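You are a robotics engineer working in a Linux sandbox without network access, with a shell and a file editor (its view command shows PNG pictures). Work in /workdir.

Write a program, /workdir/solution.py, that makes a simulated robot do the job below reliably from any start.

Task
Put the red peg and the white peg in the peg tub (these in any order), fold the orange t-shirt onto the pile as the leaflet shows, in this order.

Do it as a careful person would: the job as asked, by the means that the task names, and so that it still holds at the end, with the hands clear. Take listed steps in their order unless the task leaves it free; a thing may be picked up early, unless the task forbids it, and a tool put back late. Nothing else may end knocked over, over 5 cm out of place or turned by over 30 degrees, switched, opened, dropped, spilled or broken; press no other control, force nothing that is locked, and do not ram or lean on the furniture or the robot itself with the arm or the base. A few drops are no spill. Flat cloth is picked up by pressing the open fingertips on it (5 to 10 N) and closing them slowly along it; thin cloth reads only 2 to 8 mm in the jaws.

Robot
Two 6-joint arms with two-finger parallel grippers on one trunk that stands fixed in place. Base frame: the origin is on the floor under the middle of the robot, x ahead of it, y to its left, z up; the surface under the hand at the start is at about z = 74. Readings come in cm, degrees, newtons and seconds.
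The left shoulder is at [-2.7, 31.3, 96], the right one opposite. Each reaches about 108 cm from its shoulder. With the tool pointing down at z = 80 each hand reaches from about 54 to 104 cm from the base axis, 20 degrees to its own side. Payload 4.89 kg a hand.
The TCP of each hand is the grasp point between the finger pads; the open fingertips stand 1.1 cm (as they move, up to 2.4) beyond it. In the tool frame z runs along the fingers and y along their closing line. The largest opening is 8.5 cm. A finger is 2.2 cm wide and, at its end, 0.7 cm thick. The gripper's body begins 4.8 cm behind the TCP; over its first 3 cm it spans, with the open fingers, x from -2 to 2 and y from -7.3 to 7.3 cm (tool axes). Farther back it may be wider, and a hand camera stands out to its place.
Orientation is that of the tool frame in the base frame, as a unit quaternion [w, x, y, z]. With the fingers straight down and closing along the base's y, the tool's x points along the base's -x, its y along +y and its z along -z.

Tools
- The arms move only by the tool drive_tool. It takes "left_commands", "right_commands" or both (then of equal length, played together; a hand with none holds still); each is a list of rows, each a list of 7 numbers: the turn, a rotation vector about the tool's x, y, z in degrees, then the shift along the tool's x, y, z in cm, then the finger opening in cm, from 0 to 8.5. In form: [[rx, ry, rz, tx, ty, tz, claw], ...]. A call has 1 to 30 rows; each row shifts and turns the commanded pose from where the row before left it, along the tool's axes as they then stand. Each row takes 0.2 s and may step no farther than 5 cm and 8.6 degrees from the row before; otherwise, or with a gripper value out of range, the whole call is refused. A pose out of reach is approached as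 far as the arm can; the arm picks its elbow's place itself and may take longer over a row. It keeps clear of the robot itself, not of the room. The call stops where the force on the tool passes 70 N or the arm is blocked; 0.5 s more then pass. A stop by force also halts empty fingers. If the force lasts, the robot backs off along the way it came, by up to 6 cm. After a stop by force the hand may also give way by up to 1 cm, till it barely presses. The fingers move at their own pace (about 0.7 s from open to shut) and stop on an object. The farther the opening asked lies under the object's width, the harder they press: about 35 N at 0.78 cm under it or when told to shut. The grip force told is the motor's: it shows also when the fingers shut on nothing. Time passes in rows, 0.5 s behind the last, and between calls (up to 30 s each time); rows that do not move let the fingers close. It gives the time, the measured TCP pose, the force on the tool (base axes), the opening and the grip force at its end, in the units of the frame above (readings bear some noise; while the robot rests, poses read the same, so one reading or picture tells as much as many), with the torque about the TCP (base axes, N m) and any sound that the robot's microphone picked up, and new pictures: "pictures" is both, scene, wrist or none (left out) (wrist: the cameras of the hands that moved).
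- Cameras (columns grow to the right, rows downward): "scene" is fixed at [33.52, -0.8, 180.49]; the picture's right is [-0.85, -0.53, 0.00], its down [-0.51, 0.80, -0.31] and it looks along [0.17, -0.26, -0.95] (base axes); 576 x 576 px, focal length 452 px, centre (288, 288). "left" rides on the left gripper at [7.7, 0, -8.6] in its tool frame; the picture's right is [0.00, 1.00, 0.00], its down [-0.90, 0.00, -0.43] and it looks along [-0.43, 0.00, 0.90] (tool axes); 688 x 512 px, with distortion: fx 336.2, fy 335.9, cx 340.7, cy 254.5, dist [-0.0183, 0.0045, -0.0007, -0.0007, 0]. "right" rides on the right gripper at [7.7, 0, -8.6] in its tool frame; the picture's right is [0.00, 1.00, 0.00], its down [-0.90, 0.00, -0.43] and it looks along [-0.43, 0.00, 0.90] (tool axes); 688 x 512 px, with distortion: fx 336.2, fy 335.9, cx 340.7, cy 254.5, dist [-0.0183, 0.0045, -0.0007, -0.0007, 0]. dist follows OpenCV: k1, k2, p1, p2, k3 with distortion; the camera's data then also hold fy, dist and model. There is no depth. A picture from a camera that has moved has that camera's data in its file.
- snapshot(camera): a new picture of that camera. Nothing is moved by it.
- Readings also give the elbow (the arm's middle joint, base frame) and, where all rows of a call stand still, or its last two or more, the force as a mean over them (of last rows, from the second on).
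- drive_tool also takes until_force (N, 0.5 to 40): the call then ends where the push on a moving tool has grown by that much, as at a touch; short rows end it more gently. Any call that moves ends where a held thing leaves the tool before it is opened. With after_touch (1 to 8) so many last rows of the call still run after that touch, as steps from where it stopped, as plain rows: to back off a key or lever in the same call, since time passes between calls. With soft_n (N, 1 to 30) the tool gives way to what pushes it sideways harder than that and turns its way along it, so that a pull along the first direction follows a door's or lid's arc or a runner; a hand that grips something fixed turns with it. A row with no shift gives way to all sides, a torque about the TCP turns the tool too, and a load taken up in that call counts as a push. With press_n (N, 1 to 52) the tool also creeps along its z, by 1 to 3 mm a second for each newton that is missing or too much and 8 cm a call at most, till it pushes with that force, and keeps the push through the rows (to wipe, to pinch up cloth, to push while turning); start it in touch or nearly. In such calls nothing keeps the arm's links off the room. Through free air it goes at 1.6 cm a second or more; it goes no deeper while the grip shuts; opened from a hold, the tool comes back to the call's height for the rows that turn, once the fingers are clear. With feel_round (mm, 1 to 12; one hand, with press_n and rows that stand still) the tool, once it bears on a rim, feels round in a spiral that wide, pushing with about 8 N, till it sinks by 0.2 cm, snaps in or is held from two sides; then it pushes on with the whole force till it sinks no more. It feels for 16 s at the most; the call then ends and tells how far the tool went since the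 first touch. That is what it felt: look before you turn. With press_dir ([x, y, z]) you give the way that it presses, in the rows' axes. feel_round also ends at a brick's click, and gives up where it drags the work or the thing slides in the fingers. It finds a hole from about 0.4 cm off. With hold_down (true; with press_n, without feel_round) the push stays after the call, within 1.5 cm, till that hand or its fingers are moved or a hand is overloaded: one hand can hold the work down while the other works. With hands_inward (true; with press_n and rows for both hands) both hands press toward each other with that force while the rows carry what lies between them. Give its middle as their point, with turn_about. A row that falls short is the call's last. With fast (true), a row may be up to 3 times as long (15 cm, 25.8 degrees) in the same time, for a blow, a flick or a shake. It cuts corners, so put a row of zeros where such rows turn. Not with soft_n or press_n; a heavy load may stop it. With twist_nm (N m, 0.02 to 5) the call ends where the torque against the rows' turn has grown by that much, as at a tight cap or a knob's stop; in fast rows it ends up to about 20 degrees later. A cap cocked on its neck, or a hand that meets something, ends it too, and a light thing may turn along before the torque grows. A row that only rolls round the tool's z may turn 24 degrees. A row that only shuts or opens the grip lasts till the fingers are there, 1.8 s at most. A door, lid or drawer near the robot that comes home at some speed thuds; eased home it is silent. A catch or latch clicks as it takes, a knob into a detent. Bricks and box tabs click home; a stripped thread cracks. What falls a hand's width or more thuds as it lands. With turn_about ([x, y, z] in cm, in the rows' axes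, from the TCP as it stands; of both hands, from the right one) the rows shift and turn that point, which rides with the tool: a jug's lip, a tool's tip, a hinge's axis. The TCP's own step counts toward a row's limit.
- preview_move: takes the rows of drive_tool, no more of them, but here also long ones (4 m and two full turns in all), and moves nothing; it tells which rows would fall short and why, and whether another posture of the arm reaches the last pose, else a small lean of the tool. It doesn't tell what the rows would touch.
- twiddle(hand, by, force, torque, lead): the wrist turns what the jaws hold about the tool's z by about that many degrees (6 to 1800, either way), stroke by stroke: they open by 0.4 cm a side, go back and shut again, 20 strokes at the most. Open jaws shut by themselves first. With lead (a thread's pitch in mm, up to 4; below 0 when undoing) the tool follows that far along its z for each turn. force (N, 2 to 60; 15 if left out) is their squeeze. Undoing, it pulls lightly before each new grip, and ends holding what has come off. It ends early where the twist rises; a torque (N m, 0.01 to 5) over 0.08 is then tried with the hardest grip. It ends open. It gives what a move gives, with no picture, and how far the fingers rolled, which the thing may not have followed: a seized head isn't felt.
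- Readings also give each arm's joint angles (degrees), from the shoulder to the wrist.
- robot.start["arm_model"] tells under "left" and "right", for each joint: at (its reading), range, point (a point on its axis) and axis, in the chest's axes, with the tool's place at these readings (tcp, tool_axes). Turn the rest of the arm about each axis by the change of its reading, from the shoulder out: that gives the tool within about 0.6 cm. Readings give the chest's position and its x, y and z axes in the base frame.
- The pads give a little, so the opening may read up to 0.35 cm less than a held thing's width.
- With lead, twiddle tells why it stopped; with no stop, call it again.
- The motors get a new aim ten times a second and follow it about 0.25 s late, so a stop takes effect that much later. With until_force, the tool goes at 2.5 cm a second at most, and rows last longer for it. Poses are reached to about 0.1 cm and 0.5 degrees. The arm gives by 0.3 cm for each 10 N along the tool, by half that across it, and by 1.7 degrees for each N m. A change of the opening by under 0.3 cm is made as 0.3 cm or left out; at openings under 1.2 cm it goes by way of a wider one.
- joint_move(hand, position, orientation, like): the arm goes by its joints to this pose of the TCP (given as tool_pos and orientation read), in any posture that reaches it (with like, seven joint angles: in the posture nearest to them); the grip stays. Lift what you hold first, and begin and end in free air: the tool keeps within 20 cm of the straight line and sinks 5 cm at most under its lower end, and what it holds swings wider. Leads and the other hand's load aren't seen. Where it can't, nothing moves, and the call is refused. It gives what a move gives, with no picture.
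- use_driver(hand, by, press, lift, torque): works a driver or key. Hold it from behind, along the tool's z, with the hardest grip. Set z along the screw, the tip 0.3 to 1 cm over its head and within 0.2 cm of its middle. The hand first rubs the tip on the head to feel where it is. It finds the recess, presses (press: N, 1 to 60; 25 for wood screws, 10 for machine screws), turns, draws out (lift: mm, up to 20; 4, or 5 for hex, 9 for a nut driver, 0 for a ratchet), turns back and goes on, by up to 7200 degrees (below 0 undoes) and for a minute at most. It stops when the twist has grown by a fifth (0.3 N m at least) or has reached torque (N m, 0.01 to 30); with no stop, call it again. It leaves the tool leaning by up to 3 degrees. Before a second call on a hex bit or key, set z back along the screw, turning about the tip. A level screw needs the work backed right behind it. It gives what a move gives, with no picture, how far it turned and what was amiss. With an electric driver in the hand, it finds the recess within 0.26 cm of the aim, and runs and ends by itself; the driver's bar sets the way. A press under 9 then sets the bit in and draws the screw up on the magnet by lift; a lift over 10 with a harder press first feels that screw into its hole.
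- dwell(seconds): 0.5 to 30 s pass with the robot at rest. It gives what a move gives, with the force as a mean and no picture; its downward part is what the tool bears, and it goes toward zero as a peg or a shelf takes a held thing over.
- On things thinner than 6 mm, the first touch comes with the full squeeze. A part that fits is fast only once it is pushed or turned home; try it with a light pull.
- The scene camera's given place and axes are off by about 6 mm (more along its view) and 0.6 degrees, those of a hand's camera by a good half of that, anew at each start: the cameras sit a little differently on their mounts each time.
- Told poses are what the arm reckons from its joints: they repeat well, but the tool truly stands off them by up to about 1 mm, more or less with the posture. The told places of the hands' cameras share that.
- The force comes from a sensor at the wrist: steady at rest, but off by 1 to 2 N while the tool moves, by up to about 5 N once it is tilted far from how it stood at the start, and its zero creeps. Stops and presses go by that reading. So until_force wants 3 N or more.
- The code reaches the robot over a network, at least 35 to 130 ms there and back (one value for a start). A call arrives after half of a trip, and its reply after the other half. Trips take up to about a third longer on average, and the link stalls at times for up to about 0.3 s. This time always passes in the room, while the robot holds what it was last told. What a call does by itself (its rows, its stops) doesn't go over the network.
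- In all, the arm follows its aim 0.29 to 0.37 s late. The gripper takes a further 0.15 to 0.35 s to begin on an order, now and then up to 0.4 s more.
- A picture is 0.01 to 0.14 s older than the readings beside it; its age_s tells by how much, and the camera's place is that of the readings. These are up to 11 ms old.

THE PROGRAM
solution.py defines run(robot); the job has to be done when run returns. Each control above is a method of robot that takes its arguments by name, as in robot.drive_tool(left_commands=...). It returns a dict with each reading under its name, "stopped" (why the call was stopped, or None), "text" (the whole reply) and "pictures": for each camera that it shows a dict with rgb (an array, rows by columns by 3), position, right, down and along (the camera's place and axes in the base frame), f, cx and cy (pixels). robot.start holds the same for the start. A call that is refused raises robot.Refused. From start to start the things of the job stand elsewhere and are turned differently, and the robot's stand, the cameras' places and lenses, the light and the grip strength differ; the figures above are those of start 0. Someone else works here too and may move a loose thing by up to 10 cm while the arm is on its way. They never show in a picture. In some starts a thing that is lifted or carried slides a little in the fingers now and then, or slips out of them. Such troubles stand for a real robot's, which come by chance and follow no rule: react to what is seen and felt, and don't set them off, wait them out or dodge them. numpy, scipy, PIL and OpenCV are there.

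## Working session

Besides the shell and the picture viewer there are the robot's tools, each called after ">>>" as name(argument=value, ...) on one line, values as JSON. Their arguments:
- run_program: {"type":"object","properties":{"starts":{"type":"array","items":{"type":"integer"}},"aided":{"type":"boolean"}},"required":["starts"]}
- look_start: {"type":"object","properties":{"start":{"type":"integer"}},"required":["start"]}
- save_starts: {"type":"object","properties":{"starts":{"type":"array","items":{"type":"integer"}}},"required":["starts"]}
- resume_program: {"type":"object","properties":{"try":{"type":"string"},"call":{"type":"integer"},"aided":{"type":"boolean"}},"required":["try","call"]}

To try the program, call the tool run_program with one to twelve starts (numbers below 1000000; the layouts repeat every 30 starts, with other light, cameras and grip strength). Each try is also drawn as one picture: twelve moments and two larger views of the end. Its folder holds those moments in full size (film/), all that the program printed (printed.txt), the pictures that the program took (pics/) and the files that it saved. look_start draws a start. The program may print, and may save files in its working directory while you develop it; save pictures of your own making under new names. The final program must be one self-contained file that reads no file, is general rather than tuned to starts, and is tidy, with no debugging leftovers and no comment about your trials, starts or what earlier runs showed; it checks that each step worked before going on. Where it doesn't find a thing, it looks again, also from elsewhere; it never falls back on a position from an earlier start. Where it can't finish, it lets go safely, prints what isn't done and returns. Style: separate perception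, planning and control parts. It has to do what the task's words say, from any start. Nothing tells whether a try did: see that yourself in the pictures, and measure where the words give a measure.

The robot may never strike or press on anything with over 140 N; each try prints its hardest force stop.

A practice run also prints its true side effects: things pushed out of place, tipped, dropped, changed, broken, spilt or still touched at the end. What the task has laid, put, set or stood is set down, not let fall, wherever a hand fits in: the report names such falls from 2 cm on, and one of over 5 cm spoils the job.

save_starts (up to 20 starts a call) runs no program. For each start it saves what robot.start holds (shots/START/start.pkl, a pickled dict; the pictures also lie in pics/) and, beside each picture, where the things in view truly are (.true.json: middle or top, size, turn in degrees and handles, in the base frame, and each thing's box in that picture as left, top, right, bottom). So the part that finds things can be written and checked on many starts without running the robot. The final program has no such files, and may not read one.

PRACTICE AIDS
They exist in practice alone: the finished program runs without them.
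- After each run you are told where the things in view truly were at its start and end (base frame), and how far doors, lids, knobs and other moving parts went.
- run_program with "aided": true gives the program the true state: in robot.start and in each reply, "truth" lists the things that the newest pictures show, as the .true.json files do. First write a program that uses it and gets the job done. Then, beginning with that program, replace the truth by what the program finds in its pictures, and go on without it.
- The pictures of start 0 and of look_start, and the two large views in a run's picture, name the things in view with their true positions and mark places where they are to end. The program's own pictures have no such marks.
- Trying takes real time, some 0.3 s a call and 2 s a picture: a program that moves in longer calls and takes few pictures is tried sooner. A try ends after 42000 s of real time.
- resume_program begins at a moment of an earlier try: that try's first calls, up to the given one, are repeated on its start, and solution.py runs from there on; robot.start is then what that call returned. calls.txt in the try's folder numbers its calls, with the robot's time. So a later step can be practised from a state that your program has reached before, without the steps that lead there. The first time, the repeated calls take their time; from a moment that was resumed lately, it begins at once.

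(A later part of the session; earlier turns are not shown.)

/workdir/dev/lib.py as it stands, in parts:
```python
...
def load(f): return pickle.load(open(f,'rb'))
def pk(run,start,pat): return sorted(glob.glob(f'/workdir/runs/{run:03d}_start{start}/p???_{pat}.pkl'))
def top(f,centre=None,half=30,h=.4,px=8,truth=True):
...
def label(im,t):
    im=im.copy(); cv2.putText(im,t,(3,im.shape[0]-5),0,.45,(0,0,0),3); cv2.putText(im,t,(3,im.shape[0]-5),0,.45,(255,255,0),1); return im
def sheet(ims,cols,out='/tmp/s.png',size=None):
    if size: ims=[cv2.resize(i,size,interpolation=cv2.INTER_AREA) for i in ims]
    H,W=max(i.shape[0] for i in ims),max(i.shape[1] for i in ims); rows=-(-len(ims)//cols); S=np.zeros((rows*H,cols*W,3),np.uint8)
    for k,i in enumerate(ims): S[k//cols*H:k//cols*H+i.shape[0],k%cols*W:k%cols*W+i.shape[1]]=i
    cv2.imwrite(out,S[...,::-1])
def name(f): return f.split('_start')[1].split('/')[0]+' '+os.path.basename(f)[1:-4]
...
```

>>> run_program(starts=[4,0,20,17,6,10,13,12,2,25,1,29], aided=true)

```text
start 4: the program ran to its end; ended at 334 s after 182 calls; force stops 0; side effects: none; picture: runs/010_start4/film.png
truly, at the start (base frame, cm): red peg middle [43.8, -30.1, 79.0], turned -75.0 degrees; peg tub top [70.0, -30.9, 74.4], turned -98.0 degrees; white peg middle [50.4, -32.7, 79.0], turned -95.0 degrees; orange t-shirt middle [44.2, 0.8, 77.2], its own corners (two of the hem, then the upper outer ends) [[52.1, 1.3, 74.1], [44.9, 0.4, 74.1], [39.2, 10.6, 74.1], [49.8, -6.9, 74.1]], the middle of its top edge [35.8, 3.0, 74.5], 20% lying open; folded blue t-shirt middle [46.9, -31.9, 77.1], turned -86.0 degrees; folded blue t-shirt middle [48.1, -31.2, 75.0], turned -89.0 degrees; peg tub middle [70.0, -30.9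, 76.5], turned -98.0 degrees
truly, at the end (base frame, cm): red peg middle [69.1, -30.2, 75.2], turned -101.0 degrees; peg tub top [70.0, -30.9, 74.4], turned -98.0 degrees; white peg middle [71.9, -31.1, 75.2], turned -97.0 degrees; orange t-shirt middle [47.6, -31.5, 79.1], its own corners (two of the hem, then the upper outer ends) [[51.5, -18.0, 74.2], [54.1, -42.4, 76.5], [55.7, -33.3, 78.9], [50.6, -26.8, 79.6]], the middle of its top edge [59.1, -32.7, 76.3], 33% lying open

start 0: the program ran to its end; ended at 354 s after 207 calls; force stops 0; side effects: none; picture: runs/010_start0/film.png
truly, at the start (base frame, cm): red peg middle [37.1, -48.9, 79.0], turned -74.0 degrees; peg tub top [67.7, -43.5, 74.4], turned -98.0 degrees; white peg middle [43.8, -51.5, 79.0], turned -94.0 degrees; orange t-shirt middle [37.2, -8.6, 77.2], its own corners (two of the hem, then the upper outer ends) [[45.1, -8.5, 74.1], [37.8, -9.0, 74.1], [32.6, 1.4, 74.1], [42.4, -16.5, 74.1]], the middle of its top edge [28.9, -6.0, 74.5], 20% lying open; folded blue t-shirt middle [40.2, -50.7, 77.1], turned -85.0 degrees; folded blue t-shirt middle [41.4, -49.9, 75.0], turned -87.0 degrees; peg tub middle [67.7, -43.5, 76.5], turned -98.0 degrees
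truly, at the end (base frame, cm): red peg middle [65.9, -43.3, 75.2], turned -99.0 degrees; peg tub top [67.7, -43.5, 74.4], turned -98.0 degrees; white peg middle [69.4, -43.4, 75.2], turned -99.0 degrees; orange t-shirt middle [58.9, -12.3, 75.2], its own corners (two of the hem, then the upper outer ends) [[67.6, -18.0, 75.1], [67.7, -7.4, 75.1], [59.8, -12.1, 75.9], [60.9, -17.8, 75.1]], the middle of its top edge [70.8, -11.8, 74.2], 30% lying open

start 20: the program ran to its end; ended at 415 s after 215 calls; force stops 0; side effects: none; picture: runs/010_start20/film.png
truly, at the start (base frame, cm): red peg middle [37.6, -63.2, 79.0], turned -71.0 degrees; peg tub top [67.8, -68.1, 74.4], turned -65.0 degrees; white peg middle [44.4, -65.4, 79.0], turned -91.0 degrees; orange t-shirt middle [39.2, -33.9, 77.2], its own corners (two of the hem, then the upper outer ends) [[46.9, -36.0, 74.1], [39.7, -34.4, 74.1], [37.8, -23.0, 74.1], [41.9, -42.9, 74.1]], the middle of its top edge [32.0, -29.0, 74.5], 20% lying open; folded blue t-shirt middle [40.8, -64.8, 77.1], turned -82.0 degrees; folded blue t-shirt middle [41.9, -63.8, 75.0], turned -85.0 degrees; peg tub middle [67.8, -68.1, 76.5], turned -65.0 degrees
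truly, at the end (base frame, cm): red peg middle [66.3, -68.6, 75.2], turned -68.0 degrees; peg tub top [67.8, -68.1, 74.4], turned -65.0 degrees; white peg middle [69.4, -67.2, 75.2], turned -63.0 degrees; orange t-shirt middle [50.6, -58.5, 77.4], its own corners (two of the hem, then the upper outer ends) [[33.3, -68.6, 81.1], [31.9, -61.7, 79.5], [57.9, -61.6, 77.0], [59.8, -60.8, 74.9]], the middle of its top edge [60.1, -48.0, 76.1], 36% lying open; folded blue t-shirt middle [40.8, -64.8, 77.1], turned -82.0 degrees; folded blue t-shirt middle [41.9, -63.8, 75.0], turned -85.0 degrees

start 17: the program ran to its end; ended at 435 s after 221 calls; force stops 0; side effects: none; picture: runs/010_start17/film.png
truly, at the start (base frame, cm): red peg middle [37.5, 0.1, 79.0], turned -76.0 degrees; peg tub top [65.6, 4.5, 74.4], turned -93.0 degrees; white peg middle [44.1, -2.7, 79.0], turned -96.0 degrees; orange t-shirt middle [41.6, 38.5, 77.2], its own corners (two of the hem, then the upper outer ends) [[49.0, 35.6, 74.1], [42.0, 37.9, 74.1], [41.1, 49.5, 74.1], [43.4, 29.2, 74.1]], the middle of its top edge [34.8, 44.0, 74.5], 20% lying open; peg tub middle [65.6, 4.5, 76.5], turned -93.0 degrees; folded blue t-shirt middle [40.5, -1.8, 77.1], turned -87.0 degrees; folded blue t-shirt middle [41.7, -1.2, 75.0], turned -90.0 degrees
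truly, at the end (base frame, cm): red peg middle [64.5, 4.8, 75.2], turned -92.0 degrees; peg tub top [65.6, 4.5, 74.4], turned -93.0 degrees; white peg middle [67.9, 4.4, 75.2], turned -93.0 degrees; orange t-shirt middle [40.8, -2.8, 79.1], its own corners (two of the hem, then the upper outer ends) [[51.3, 6.2, 78.7], [49.0, -14.3, 74.2], [43.4, -8.1, 79.3], [43.1, 0.7, 79.5]], the middle of its top edge [51.9, -3.3, 78.2], 33% lying open

start 6: the program ran to its end; ended at 388 s after 224 calls; force stops 0; side effects: none; picture: runs/010_start6/film.png
truly, at the start (base frame, cm): red peg middle [38.3, -30.2, 79.0], turned -78.0 degrees; peg tub top [67.5, -28.8, 74.4], turned -97.0 degrees; white peg middle [44.8, -33.2, 79.0], turned -98.0 degrees; orange t-shirt middle [41.5, 5.4, 77.2], its own corners (two of the hem, then the upper outer ends) [[49.4, 4.8, 74.1], [42.1, 5.0, 74.1], [37.9, 15.8, 74.1], [45.9, -2.9, 74.1]], the middle of its top edge [33.5, 8.8, 74.5], 20% lying open; peg tub middle [67.5, -28.8, 76.5], turned -97.0 degrees; folded blue t-shirt middle [41.3, -32.1, 77.1], turned -89.0 degrees; folded blue t-shirt middle [42.3, -31.7, 75.0], turned -91.0 degrees; leaflet middle [90.2, 7.8, 87.3], turned -95.0 degrees
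truly, at the end (base frame, cm): red peg middle [66.3, -28.8, 75.2], turned -94.0 degrees; peg tub top [67.5, -28.8, 74.4], turned -97.0 degrees; white peg middle [69.6, -28.5, 75.2], turned -92.0 degrees; orange t-shirt middle [45.7, -29.6, 79.0], its own corners (two of the hem, then the upper outer ends) [[38.0, -38.3, 80.7], [33.8, -30.3, 78.9], [40.8, -25.0, 79.6], [55.2, -27.5, 74.1]], the middle of its top edge [42.8, -21.4, 78.7], 36% lying open

start 10: the program ran to its end; ended at 228 s after 136 calls; force stops 0; side effects: none; picture: runs/010_start10/film.png
truly, at the start (base frame, cm): red peg middle [71.5, -15.4, 79.0], turned -76.0 degrees; peg tub top [98.2, -13.7, 74.4], turned -115.0 degrees; white peg middle [78.1, -18.2, 79.0], turned -96.0 degrees; orange t-shirt middle [73.8, 21.7, 77.2], its own corners (two of the hem, then the upper outer ends) [[81.8, 21.4, 74.1], [74.5, 21.3, 74.1], [69.8, 31.9, 74.1], [78.6, 13.5, 74.1]], the middle of its top edge [65.7, 24.7, 74.5], 21% lying open; folded blue t-shirt middle [74.6, -17.3, 77.1], turned -87.0 degrees; folded blue t-shirt middle [75.7, -16.7, 75.0], turned -89.0 degrees
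truly, at the end (base frame, cm): red peg middle [96.9, -12.8, 75.2], turned -110.0 degrees; peg tub top [98.4, -13.9, 74.4], turned -114.0 degrees; white peg middle [100.0, -14.3, 75.2], turned -112.0 degrees; orange t-shirt middle [74.9, 19.3, 74.8], its own corners (two of the hem, then the upper outer ends) [[64.0, 3.9, 75.3], [63.1, 32.7, 75.8], [81.3, 33.5, 74.6], [80.6, 2.6, 74.5]], the middle of its top edge [91.2, 19.5, 74.2], 63% lying open

start 13: the program ran to its end; ended at 300 s after 193 calls; force stops 0; side effects: none; picture: runs/010_start13/film.png
truly, at the start (base frame, cm): red peg middle [67.1, -34.6, 79.0], turned -75.0 degrees; peg tub top [94.5, -36.9, 74.4], turned -102.0 degrees; white peg middle [73.7, -37.2, 79.0], turned -95.0 degrees; orange t-shirt middle [70.4, 0.4, 77.2], its own corners (two of the hem, then the upper outer ends) [[78.3, -0.1, 74.1], [71.0, 0.0, 74.1], [66.6, 10.8, 74.1], [75.0, -7.9, 74.1]], the middle of its top edge [62.3, 3.6, 74.5], 21% lying open; folded blue t-shirt middle [70.2, -36.4, 77.1], turned -85.0 degrees; folded blue t-shirt middle [71.4, -35.7, 75.0], turned -88.0 degrees
truly, at the end (base frame, cm): red peg middle [93.0, -36.3, 75.2], turned -106.0 degrees; peg tub top [94.5, -36.9, 74.4], turned -102.0 degrees; white peg middle [96.3, -37.3, 75.2], turned -103.0 degrees; orange t-shirt middle [70.0, -38.8, 79.7], its own corners (two of the hem, then the upper outer ends) [[60.7, -41.1, 78.6], [84.0, -43.7, 74.2], [65.9, -32.3, 78.9], [68.3, -43.4, 80.5]], the middle of its top edge [57.4, -38.5, 76.1], 31% lying open

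start 12: the program ran to its end; ended at 446 s after 248 calls; force stops 0; side effects: none; picture: runs/010_start12/film.png
truly, at the start (base frame, cm): red peg middle [62.0, -11.5, 79.0], turned -74.0 degrees; peg tub top [91.4, -10.7, 74.4], turned -110.0 degrees; white peg middle [68.7, -14.1, 79.0], turned -94.0 degrees; orange t-shirt middle [64.0, 28.0, 77.2], its own corners (two of the hem, then the upper outer ends) [[71.8, 29.0, 74.1], [64.7, 27.7, 74.1], [58.4, 37.6, 74.1], [69.9, 20.7, 74.1]], the middle of its top edge [55.4, 29.8, 74.5], 21% lying open; folded blue t-shirt middle [65.1, -13.3, 77.1], turned -85.0 degrees; folded blue t-shirt middle [66.3, -12.5, 75.0], turned -88.0 degrees; peg tub middle [91.4, -10.7, 76.5], turned -110.0 degrees
truly, at the end (base frame, cm): red peg middle [90.2, -10.4, 75.2], turned -111.0 degrees; peg tub top [91.4, -10.7, 74.4], turned -110.0 degrees; white peg middle [93.6, -11.2, 75.2], turned -108.0 degrees; orange t-shirt middle [66.1, -11.0, 78.9], its own corners (two of the hem, then the upper outer ends) [[66.8, 2.7, 74.3], [72.8, -23.1, 76.3], [74.7, -15.9, 78.7], [70.2, -7.4, 78.8]], the middle of its top edge [76.8, -5.9, 75.3], 36% lying open
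truly, parts that move: white pizza box lid flap turns from 90 (shut) to 0 (open) degrees: 0 at the start, 0 to 0 on the way, 0 at the end

start 2: the program ran to its end; ended at 215 s after 139 calls; force stops 0; side effects: none; picture: runs/010_start2/film.png
truly, at the start (base frame, cm): red peg middle [70.5, 2.4, 79.0], turned -118.0 degrees; peg tub top [91.7, -17.9, 74.4], turned -156.0 degrees; white peg middle [73.5, -4.1, 79.0], turned -138.0 degrees; orange t-shirt middle [87.7, 21.4, 77.2], its own corners (two of the hem, then the upper outer ends) [[93.6, 16.1, 74.1], [88.0, 20.7, 74.1], [91.3, 31.8, 74.1], [86.1, 12.1, 74.1]], the middle of its top edge [83.5, 29.0, 74.5], 21% lying open; folded blue t-shirt middle [71.5, -1.0, 77.1], turned -129.0 degrees; folded blue t-shirt middle [73.0, -1.3, 75.0], turned -132.0 degrees
truly, at the end (base frame, cm): red peg middle [90.7, -16.1, 75.2], turned -159.0 degrees; peg tub top [91.7, -17.9, 74.4], turned -156.0 degrees; white peg middle [92.4, -19.1, 75.2], turned -157.0 degrees; orange t-shirt middle [91.6, 26.9, 74.5], its own corners (two of the hem, then the upper outer ends) [[76.3, 25.6, 64.5], [94.1, 43.1, 74.3], [111.5, 36.6, 75.2], [80.7, 7.0, 75.6]], the middle of its top edge [89.4, 28.4, 74.6], 47% lying open

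start 25: the program ran to its end; ended at 242 s after 158 calls; force stops 0; side effects: none; picture: runs/010_start25/film.png
truly, at the start (base frame, cm): red peg middle [66.6, -8.9, 79.0], turned -122.0 degrees; peg tub top [87.7, -26.3, 74.4], turned -163.0 degrees; white peg middle [69.2, -15.5, 79.0], turned -142.0 degrees; orange t-shirt middle [100.9, 19.7, 77.2], its own corners (two of the hem, then the upper outer ends) [[107.5, 15.2, 74.1], [101.3, 19.0, 74.1], [103.1, 30.6, 74.1], [100.6, 10.3, 74.1]], the middle of its top edge [95.7, 26.7, 74.5], 21% lying open; peg tub middle [87.7, -26.3, 76.5], turned -163.0 degrees; folded blue t-shirt middle [67.4, -12.4, 77.1], turned -133.0 degrees; folded blue t-shirt middle [68.5, -12.7, 75.0], turned -135.0 degrees
truly, at the end (base frame, cm): red peg middle [87.3, -24.7, 75.2], turned -165.0 degrees; peg tub top [87.7, -26.3, 74.4], turned -163.0 degrees; white peg middle [88.1, -27.9, 75.2], turned -162.0 degrees; orange t-shirt middle [88.8, 13.7, 74.1], its own corners (two of the hem, then the upper outer ends) [[70.1, 13.0, 66.7], [90.3, 34.2, 67.6], [109.1, 24.9, 74.1], [79.6, -5.7, 75.4]], the middle of its top edge [87.7, 14.9, 74.6], 54% lying open

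start 1: the program ran to its end; ended at 258 s after 136 calls; force stops 0; side effects: none; picture: runs/010_start1/film.png
truly, at the start (base frame, cm): red peg middle [58.4, -1.0, 79.0], turned -124.0 degrees; peg tub top [81.5, -21.1, 74.4], turned -149.0 degrees; white peg middle [60.7, -7.8, 79.0], turned -144.0 degrees; orange t-shirt middle [88.8, 22.1, 77.2], its own corners (two of the hem, then the upper outer ends) [[95.5, 17.9, 74.1], [89.2, 21.4, 74.1], [90.5, 33.0, 74.1], [88.8, 12.7, 74.1]], the middle of its top edge [83.3, 28.9, 74.5], 21% lying open; folded blue t-shirt middle [59.0, -4.6, 77.1], turned -135.0 degrees; folded blue t-shirt middle [60.0, -5.0, 75.0], turned -137.0 degrees; peg tub middle [81.5, -21.1, 76.5], turned -149.0 degrees
truly, at the end (base frame, cm): red peg middle [80.6, -19.5, 75.2], turned -149.0 degrees; peg tub top [81.5, -21.1, 74.4], turned -149.0 degrees; white peg middle [82.5, -22.3, 75.2], turned -148.0 degrees; orange t-shirt middle [84.5, 18.2, 74.7], its own corners (two of the hem, then the upper outer ends) [[63.3, 17.8, 74.6], [82.9, 39.6, 73.9], [98.9, 23.6, 74.1], [78.7, 1.9, 74.1]], the middle of its top edge [97.5, 5.2, 74.2], 72% lying open

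start 29: the program ran to its end; ended at 239 s after 136 calls; force stops 0; side effects: none; picture: runs/010_start29/film.png
truly, at the start (base frame, cm): red peg middle [54.6, -6.6, 79.0], turned -120.0 degrees; peg tub top [74.9, -28.0, 74.4], turned -128.0 degrees; white peg middle [57.4, -13.2, 79.0], turned -140.0 degrees; orange t-shirt middle [86.0, 20.7, 77.2], its own corners (two of the hem, then the upper outer ends) [[90.7, 14.2, 74.1], [86.1, 19.9, 74.1], [91.7, 30.1, 74.1], [82.5, 11.9, 74.1]], the middle of its top edge [83.4, 29.0, 74.5], 21% lying open; folded blue t-shirt middle [55.5, -10.1, 77.1], turned -131.0 degrees; folded blue t-shirt middle [56.8, -10.5, 75.0], turned -134.0 degrees; peg tub middle [74.9, -28.0, 76.5], turned -128.0 degrees
truly, at the end (base frame, cm): red peg middle [73.6, -26.7, 75.2], turned -129.0 degrees; peg tub top [74.9, -28.0, 74.4], turned -128.0 degrees; white peg middle [76.2, -28.2, 75.2], turned -131.0 degrees; orange t-shirt middle [78.9, 16.9, 74.7], its own corners (two of the hem, then the upper outer ends) [[59.5, 14.9, 76.3], [78.8, 34.4, 77.5], [91.6, 22.3, 74.6], [72.3, 2.7, 74.8]], the middle of its top edge [92.5, 3.5, 74.2], 67% lying open
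```

```bash
cd /workdir; for s in 4 0 20 17 6 10 13 12 2 25 1 29; do echo "== $s"; grep -v "^  t=\|picture\|truth\|left \[\|right \[\|^PEG\|^PILE" runs/010_start$s/log.txt | sed "s/{'[lr]'.*}//" | cut -c1-230 | awk '/^   plan/{printf "%s:%s/%s ", $2,$5,$7; next} {print}' ; grep -h "^  t=" runs/010_start$s/log.txt | tail -1 | cut -c1-30; done
```

```text
== 4
LAYOUT 4 {'up': 'd', 'tr': 'd'} frame 0.0 arms [[-25.5, 64.3], [-25.5, -19.7]]
peg:0.4/0.0 peg:5.8/0.0 s1:0.5/0 s2:0.5/0 MEAS s3 [2.1, 25.4] -0.7 len 42.3 
s3:2.9/0 MEAS s3 [1.8, 24.5] 0.3 len 42.6 
MEAS s3 [1.9, 24.5] -0.2 len 42.6 
s3:3.5/0 MEAS s3 [1.7, 25.0] 0.5 len 43.0 
MEAS s4 [1.8, 25.5] -0.7 len 42.4 
s4:5.3/0 MEAS s4 [22.3, 23.8] 2.9 len 23.0 
MEAS s5 [22.3, 24.1] 1.9 len 22.8 
s5:44.7/0 MEAS s5 [5.4, -9.5] 1.5 len 22.7 
END
  t=334.4 real=4582 n=12   l:[
== 0
LAYOUT 0 {'up': 'a', 'spin': 1, 'tr': 'a', 'scoop': 1, 'spinclose': (0,)} frame 0.5 arms [[-18.9, 81.4], [-19.6, -2.6]]
peg:0.5/0.0 peg:2.2/0.0 s1:2.7/0 s2:5.1/0 MEAS s3 [1.8, 26.2] 0.7 len 43.2 
s3:4.3/0 MEAS s3 [1.6, 25.9] 1.2 len 43.3 
MEAS s3 [1.6, 26.1] 0.4 len 43.2 
s3:3.0/0 MEAS s3 [1.1, 26.3] 0.0 len 43.6 
MEAS s4 [1.3, 26.8] -0.3 len 43.7 
s4:7.6/0 MEAS s4 [22.0, 25.4] 4.8 len 23.5 
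spin:0.2/0.0 MEAS s5 [44.6, 27.4] 185.4 len 22.3 
s5:16.3/0 stacking the shirt: the fingers did not get the cloth
MEAS s5 [44.5, 27.0] 182.4 len 22.4 
s5:17.4/0 stacking the shirt: the fingers did not get the cloth
MEAS s5 [45.1, 26.7] 179.6 len 22.5 
TROUBLE going on after stacking the shirt
END
  t=353.6 real=3893 n=15   l:[
== 20
LAYOUT 20 {'up': 'e', 'spin': 1, 'tr': 'd', 'spinclose': (90,)} frame 0.5 arms [[-18.8, 96.4], [-19.6, 12.4]]
peg:0.3/0.0 peg:0.2/0.0 s1:3.3/0 s2:16.1/0 laying the shirt flat: the fingers did not get the cloth
s2:15.8/0 MEAS s3 [1.9, 23.5] -5.4 len 42.8 
s3:77.5/12 MEAS s3 [1.5, 21.7] -3.4 len 42.9 
MEAS s3 [1.5, 21.5] -2.8 len 42.9 
s3:4.3/0 MEAS s3 [0.8, 22.8] -4.5 len 43.3 
MEAS s4 [0.6, 22.4] -5.0 len 42.5 
s4:13.1/0 MEAS s4 [23.8, 21.6] -6.4 len 21.1 
spin:6.1/0.0 MEAS s5 [42.2, 18.6] 173.2 len 18.9 
s5:47.2/6 MEAS s5 [8.0, -12.4] 24.3 len 33.7 
END
  t=414.9 real=4683 n=3   l:[2
== 17
LAYOUT 17 {'up': 'd', 'mirror': 0, 'spin': 2, 'tr': 'a'} frame 0.0 arms [[-20.2, 34.2], [-20.2, -49.8]]
peg:0.3/0.0 peg:0.2/0.0 s1:2.6/0 s2:12.4/0 MEAS s3 [1.3, 27.2] -2.3 len 43.8 
s3:7.7/0 MEAS s3 [0.7, 26.0] -0.6 len 44.1 
MEAS s3 [0.7, 26.4] -2.3 len 44.0 
s3:48.0/40 MEAS s3 [0.1, 26.4] -1.2 len 44.1 
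s3:1.5/0 MEAS s3 [-0.0, 26.5] -2.2 len 44.2 
s3:2.0/0 MEAS s3 [0.3, 27.4] -1.8 len 43.8 
MEAS s4 [0.3, 28.0] -1.7 len 43.4 
s4:18.3/0 MEAS s4 [23.0, 27.2] -0.2 len 21.6 
spin:8.5/2.0 MEAS s5 [17.4, 8.6] 93.1 len 21.9 
s5:7.8/0 MEAS s5 [4.9, -10.5] -0.1 len 21.4 
END
  t=435.1 real=5578 n=18   l:[
== 6
LAYOUT 6 {'up': 'b', 'spin': 1, 'tr': 'd', 'trmirror': 0, 'scoop': 1, 'lean': 40, 'press': 2.5, 'spinclose': (0,)} frame 0.5 arms [[-19.2, 63.5], [-19.9, -20.5]]
peg:4.0/0.0 stowing the pegs: the fingers did not get the peg
peg:3.6/0.0 peg:2.0/0.0 s1:1.2/0 s2:0.9/0 s2:2.0/0 MEAS s3 [1.7, 23.5] -1.1 len 42.0 
s3:5.7/0 MEAS s3 [1.3, 22.6] 0.6 len 42.5 
MEAS s3 [1.3, 22.9] -0.8 len 42.3 
s3:7.1/0 MEAS s3 [1.1, 23.1] -0.8 len 42.6 
MEAS s4 [1.3, 23.3] -1.7 len 41.9 
s4:20.9/0 MEAS s4 [23.4, 21.6] 4.3 len 21.8 
spin:0.3/0.0 MEAS s5 [43.2, 22.8] 181.1 len 20.6 
s5:13.0/0 MEAS s5 [6.5, -12.1] 12.7 len 27.2 
END
  t=388.2 real=4238 n=12   l:[
== 10
LAYOUT 10 {'up': 'd', 'arc': 11, 'spin': 1, 'tr': 'a', 'press': 7, 'spinclose': (0,)} frame 0.0 arms [[-54.6, 48.4], [-54.6, -35.6]]
peg:7.6/0.0 peg:5.2/0.0 s1:5.7/0 s2:20.3/10 s2:20.2/10 s2:20.2/10 Not done: fold the shirt onto the pile (laying the shirt flat did not work).
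END
  t=227.9 real=3168 n=15   l:[
== 13
LAYOUT 13 {'up': 'a', 'spin': 1, 'tr': 'd', 'trmirror': 0, 'scoop': 1, 'spinclose': (90,), 'press': 7} frame 0.0 arms [[-49.7, 67.0], [-49.7, -17.0]]
peg:1.4/0.0 peg:0.5/0.0 s1:0.5/0 s2:11.9/0 MEAS s3 [2.1, 23.4] -1.9 len 41.9 
s3:3.2/0 MEAS s3 [1.6, 23.1] -1.2 len 42.3 
MEAS s3 [1.6, 22.7] 0.7 len 42.5 
s3:4.3/0 MEAS s3 [0.9, 22.8] 0.2 len 43.2 
MEAS s4 [0.7, 23.2] -1.4 len 42.7 
s4:6.6/0 MEAS s4 [21.0, 21.9] 1.4 len 23.5 
spin:4.3/0.0 MEAS s5 [42.9, 22.8] 182.5 len 23.1 
s5:21.4/0 MEAS s5 [1.2, -12.6] -1.9 len 26.8 
END
  t=299.8 real=3968 n=12   l:[
== 12
LAYOUT 12 {'up': 'e', 'spin': 2, 'tr': 'd', 'trmirror': 0, 'lean': 0} frame -0.5 arms [[-44.2, 44.6], [-43.4, -39.4]]
peg:1.8/0.0 peg:0.8/0.0 s1:2.8/0 s2:12.7/0 s2:12.7/0 s2:12.7/0 MEAS s3 [1.2, 25.8] 0.3 len 40.6 
s3:2.4/0 MEAS s3 [0.9, 24.9] 0.9 len 40.8 
MEAS s3 [0.9, 23.6] 5.5 len 41.1 
s3:3.1/0 MEAS s3 [0.9, 23.6] 5.8 len 41.1 
MEAS s4 [1.1, 25.4] 2.2 len 40.6 
s4:6.1/0 folding the hem up: the grip was stopped: stopped in row 4 (left hand): the held thing left the tool; the commanded pose is now the measured one
MEAS s4 [1.0, 25.5] 2.0 len 40.7 
s4:5.6/0 MEAS s4 [21.5, 25.8] 2.4 len 21.3 
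spin:14.5/2.0 MEAS s5 [16.8, 7.8] 88.4 len 22.8 
s5:6.7/0 MEAS s5 [7.6, -10.2] 11.2 len 21.1 
END
  t=445.9 real=5966 n=15   l:[
== 2
LAYOUT 2 {'up': 'd', 'spin': 1, 'tr': 'a'} frame -45.0 arms [[-61.1, -27.0], [-1.7, -86.3]]
peg:0.2/0.0 stowing the pegs: the peg is not between the fingers
peg:0.2/0.0 peg:0.1/0.0 s1:34.8/11 s2:107.5/10 laying the shirt flat: the fingers did not get the cloth
s2:108.0/10 laying the shirt flat: the fingers did not get the cloth
s2:107.8/10 laying the shirt flat: the fingers did not get the cloth
Not done: fold the shirt onto the pile (laying the shirt flat did not work).
END
  t=215.2 real=2352 n=15   l:[
== 25
LAYOUT 25 {'up': 'a', 'spin': 1, 'tr': 'b', 'scoop': 1} frame -45.0 arms [[-65.5, -16.0], [-6.1, -75.4]]
peg:0.1/0.0 peg:0.2/0.0 s1:78.2/60 s1:27.5/8 s2:72.2/10 laying the shirt flat: the fingers did not get the cloth
s2:72.2/10 laying the shirt flat: the fingers did not get the cloth
s2:72.2/10 laying the shirt flat: the fingers did not get the cloth
Not done: fold the shirt onto the pile (laying the shirt flat did not work).
END
  t=241.6 real=2162 n=15   l:[
== 1
LAYOUT 1 {'up': 'e', 'spin': 2, 'tr': 'a'} frame -45.0 arms [[-56.1, -16.6], [3.3, -76.0]]
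peg:0.1/0.0 peg:0.1/0.0 s1:20.3/0 s2:43.7/10 s2:41.6/10 s2:42.2/10 Not done: fold the shirt onto the pile (laying the shirt flat did not work).
END
  t=258.3 real=3524 n=15   l:[
== 29
LAYOUT 29 {'up': 'd', 'arc': 7, 'spin': 1, 'tr': 'e', 'press': 3} frame -45.5 arms [[-55.8, -9.8], [4.1, -68.7]]
peg:0.1/0.0 peg:0.2/0.0 s1:7.3/0 s2:29.4/10 s2:29.2/10 s2:29.2/10 Not done: fold the shirt onto the pile (laying the shirt flat did not work).
END
  t=239.4 real=3505 n=15   l:[
```

```bash
cd /workdir; cat >> dev/lib.py <<'E'
def story(run,S,pats=('s1_*','s2_*','s3_*','s4_*','spin_*','s5_*'),px=3,cols=None,half=33,centre=(21,15),out='/tmp/s.png'):
    "one row per start: every overview picture in which the shirt has changed"
    rows=[]
    for s in S:
        fs=sorted(f for p in pats for f in pk(run,s,p)); row=[]; last=None
        for f in fs:
            p=load(f); T=p['truth'].get('orange t-shirt')
            if T is None: continue
            key=np.round(np.array(T['own_corners']),0)
            if last is not None and np.abs(key-last).max()<1.5: row.pop()
            last=key; row.append(label(top(f,centre=centre,half=half,px=px,h=.5 if T['centre'][2]<3 else 5),name(f).replace('_left','').replace('_right','')))
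        rows.append(row)
    n=cols or max(map(len,rows)); ims=[]
    for r in rows: ims+=r+[np.zeros_like(rows[0][0])]*(-len(r)%n)
    sheet(ims,n,out)
E
cat > /tmp/a.py <<'E'
from lib import *
story(10,[4,0,20,17],cols=7,px=3.4,out='/tmp/s1.png'); story(10,[6,13,12],cols=7,px=3.4,out='/tmp/s2.png'); story(10,[10,2,25,1,29],cols=7,px=3.4,out='/tmp/s3.png')
E
dev/py /tmp/a.py
```

```text
(no output)
```

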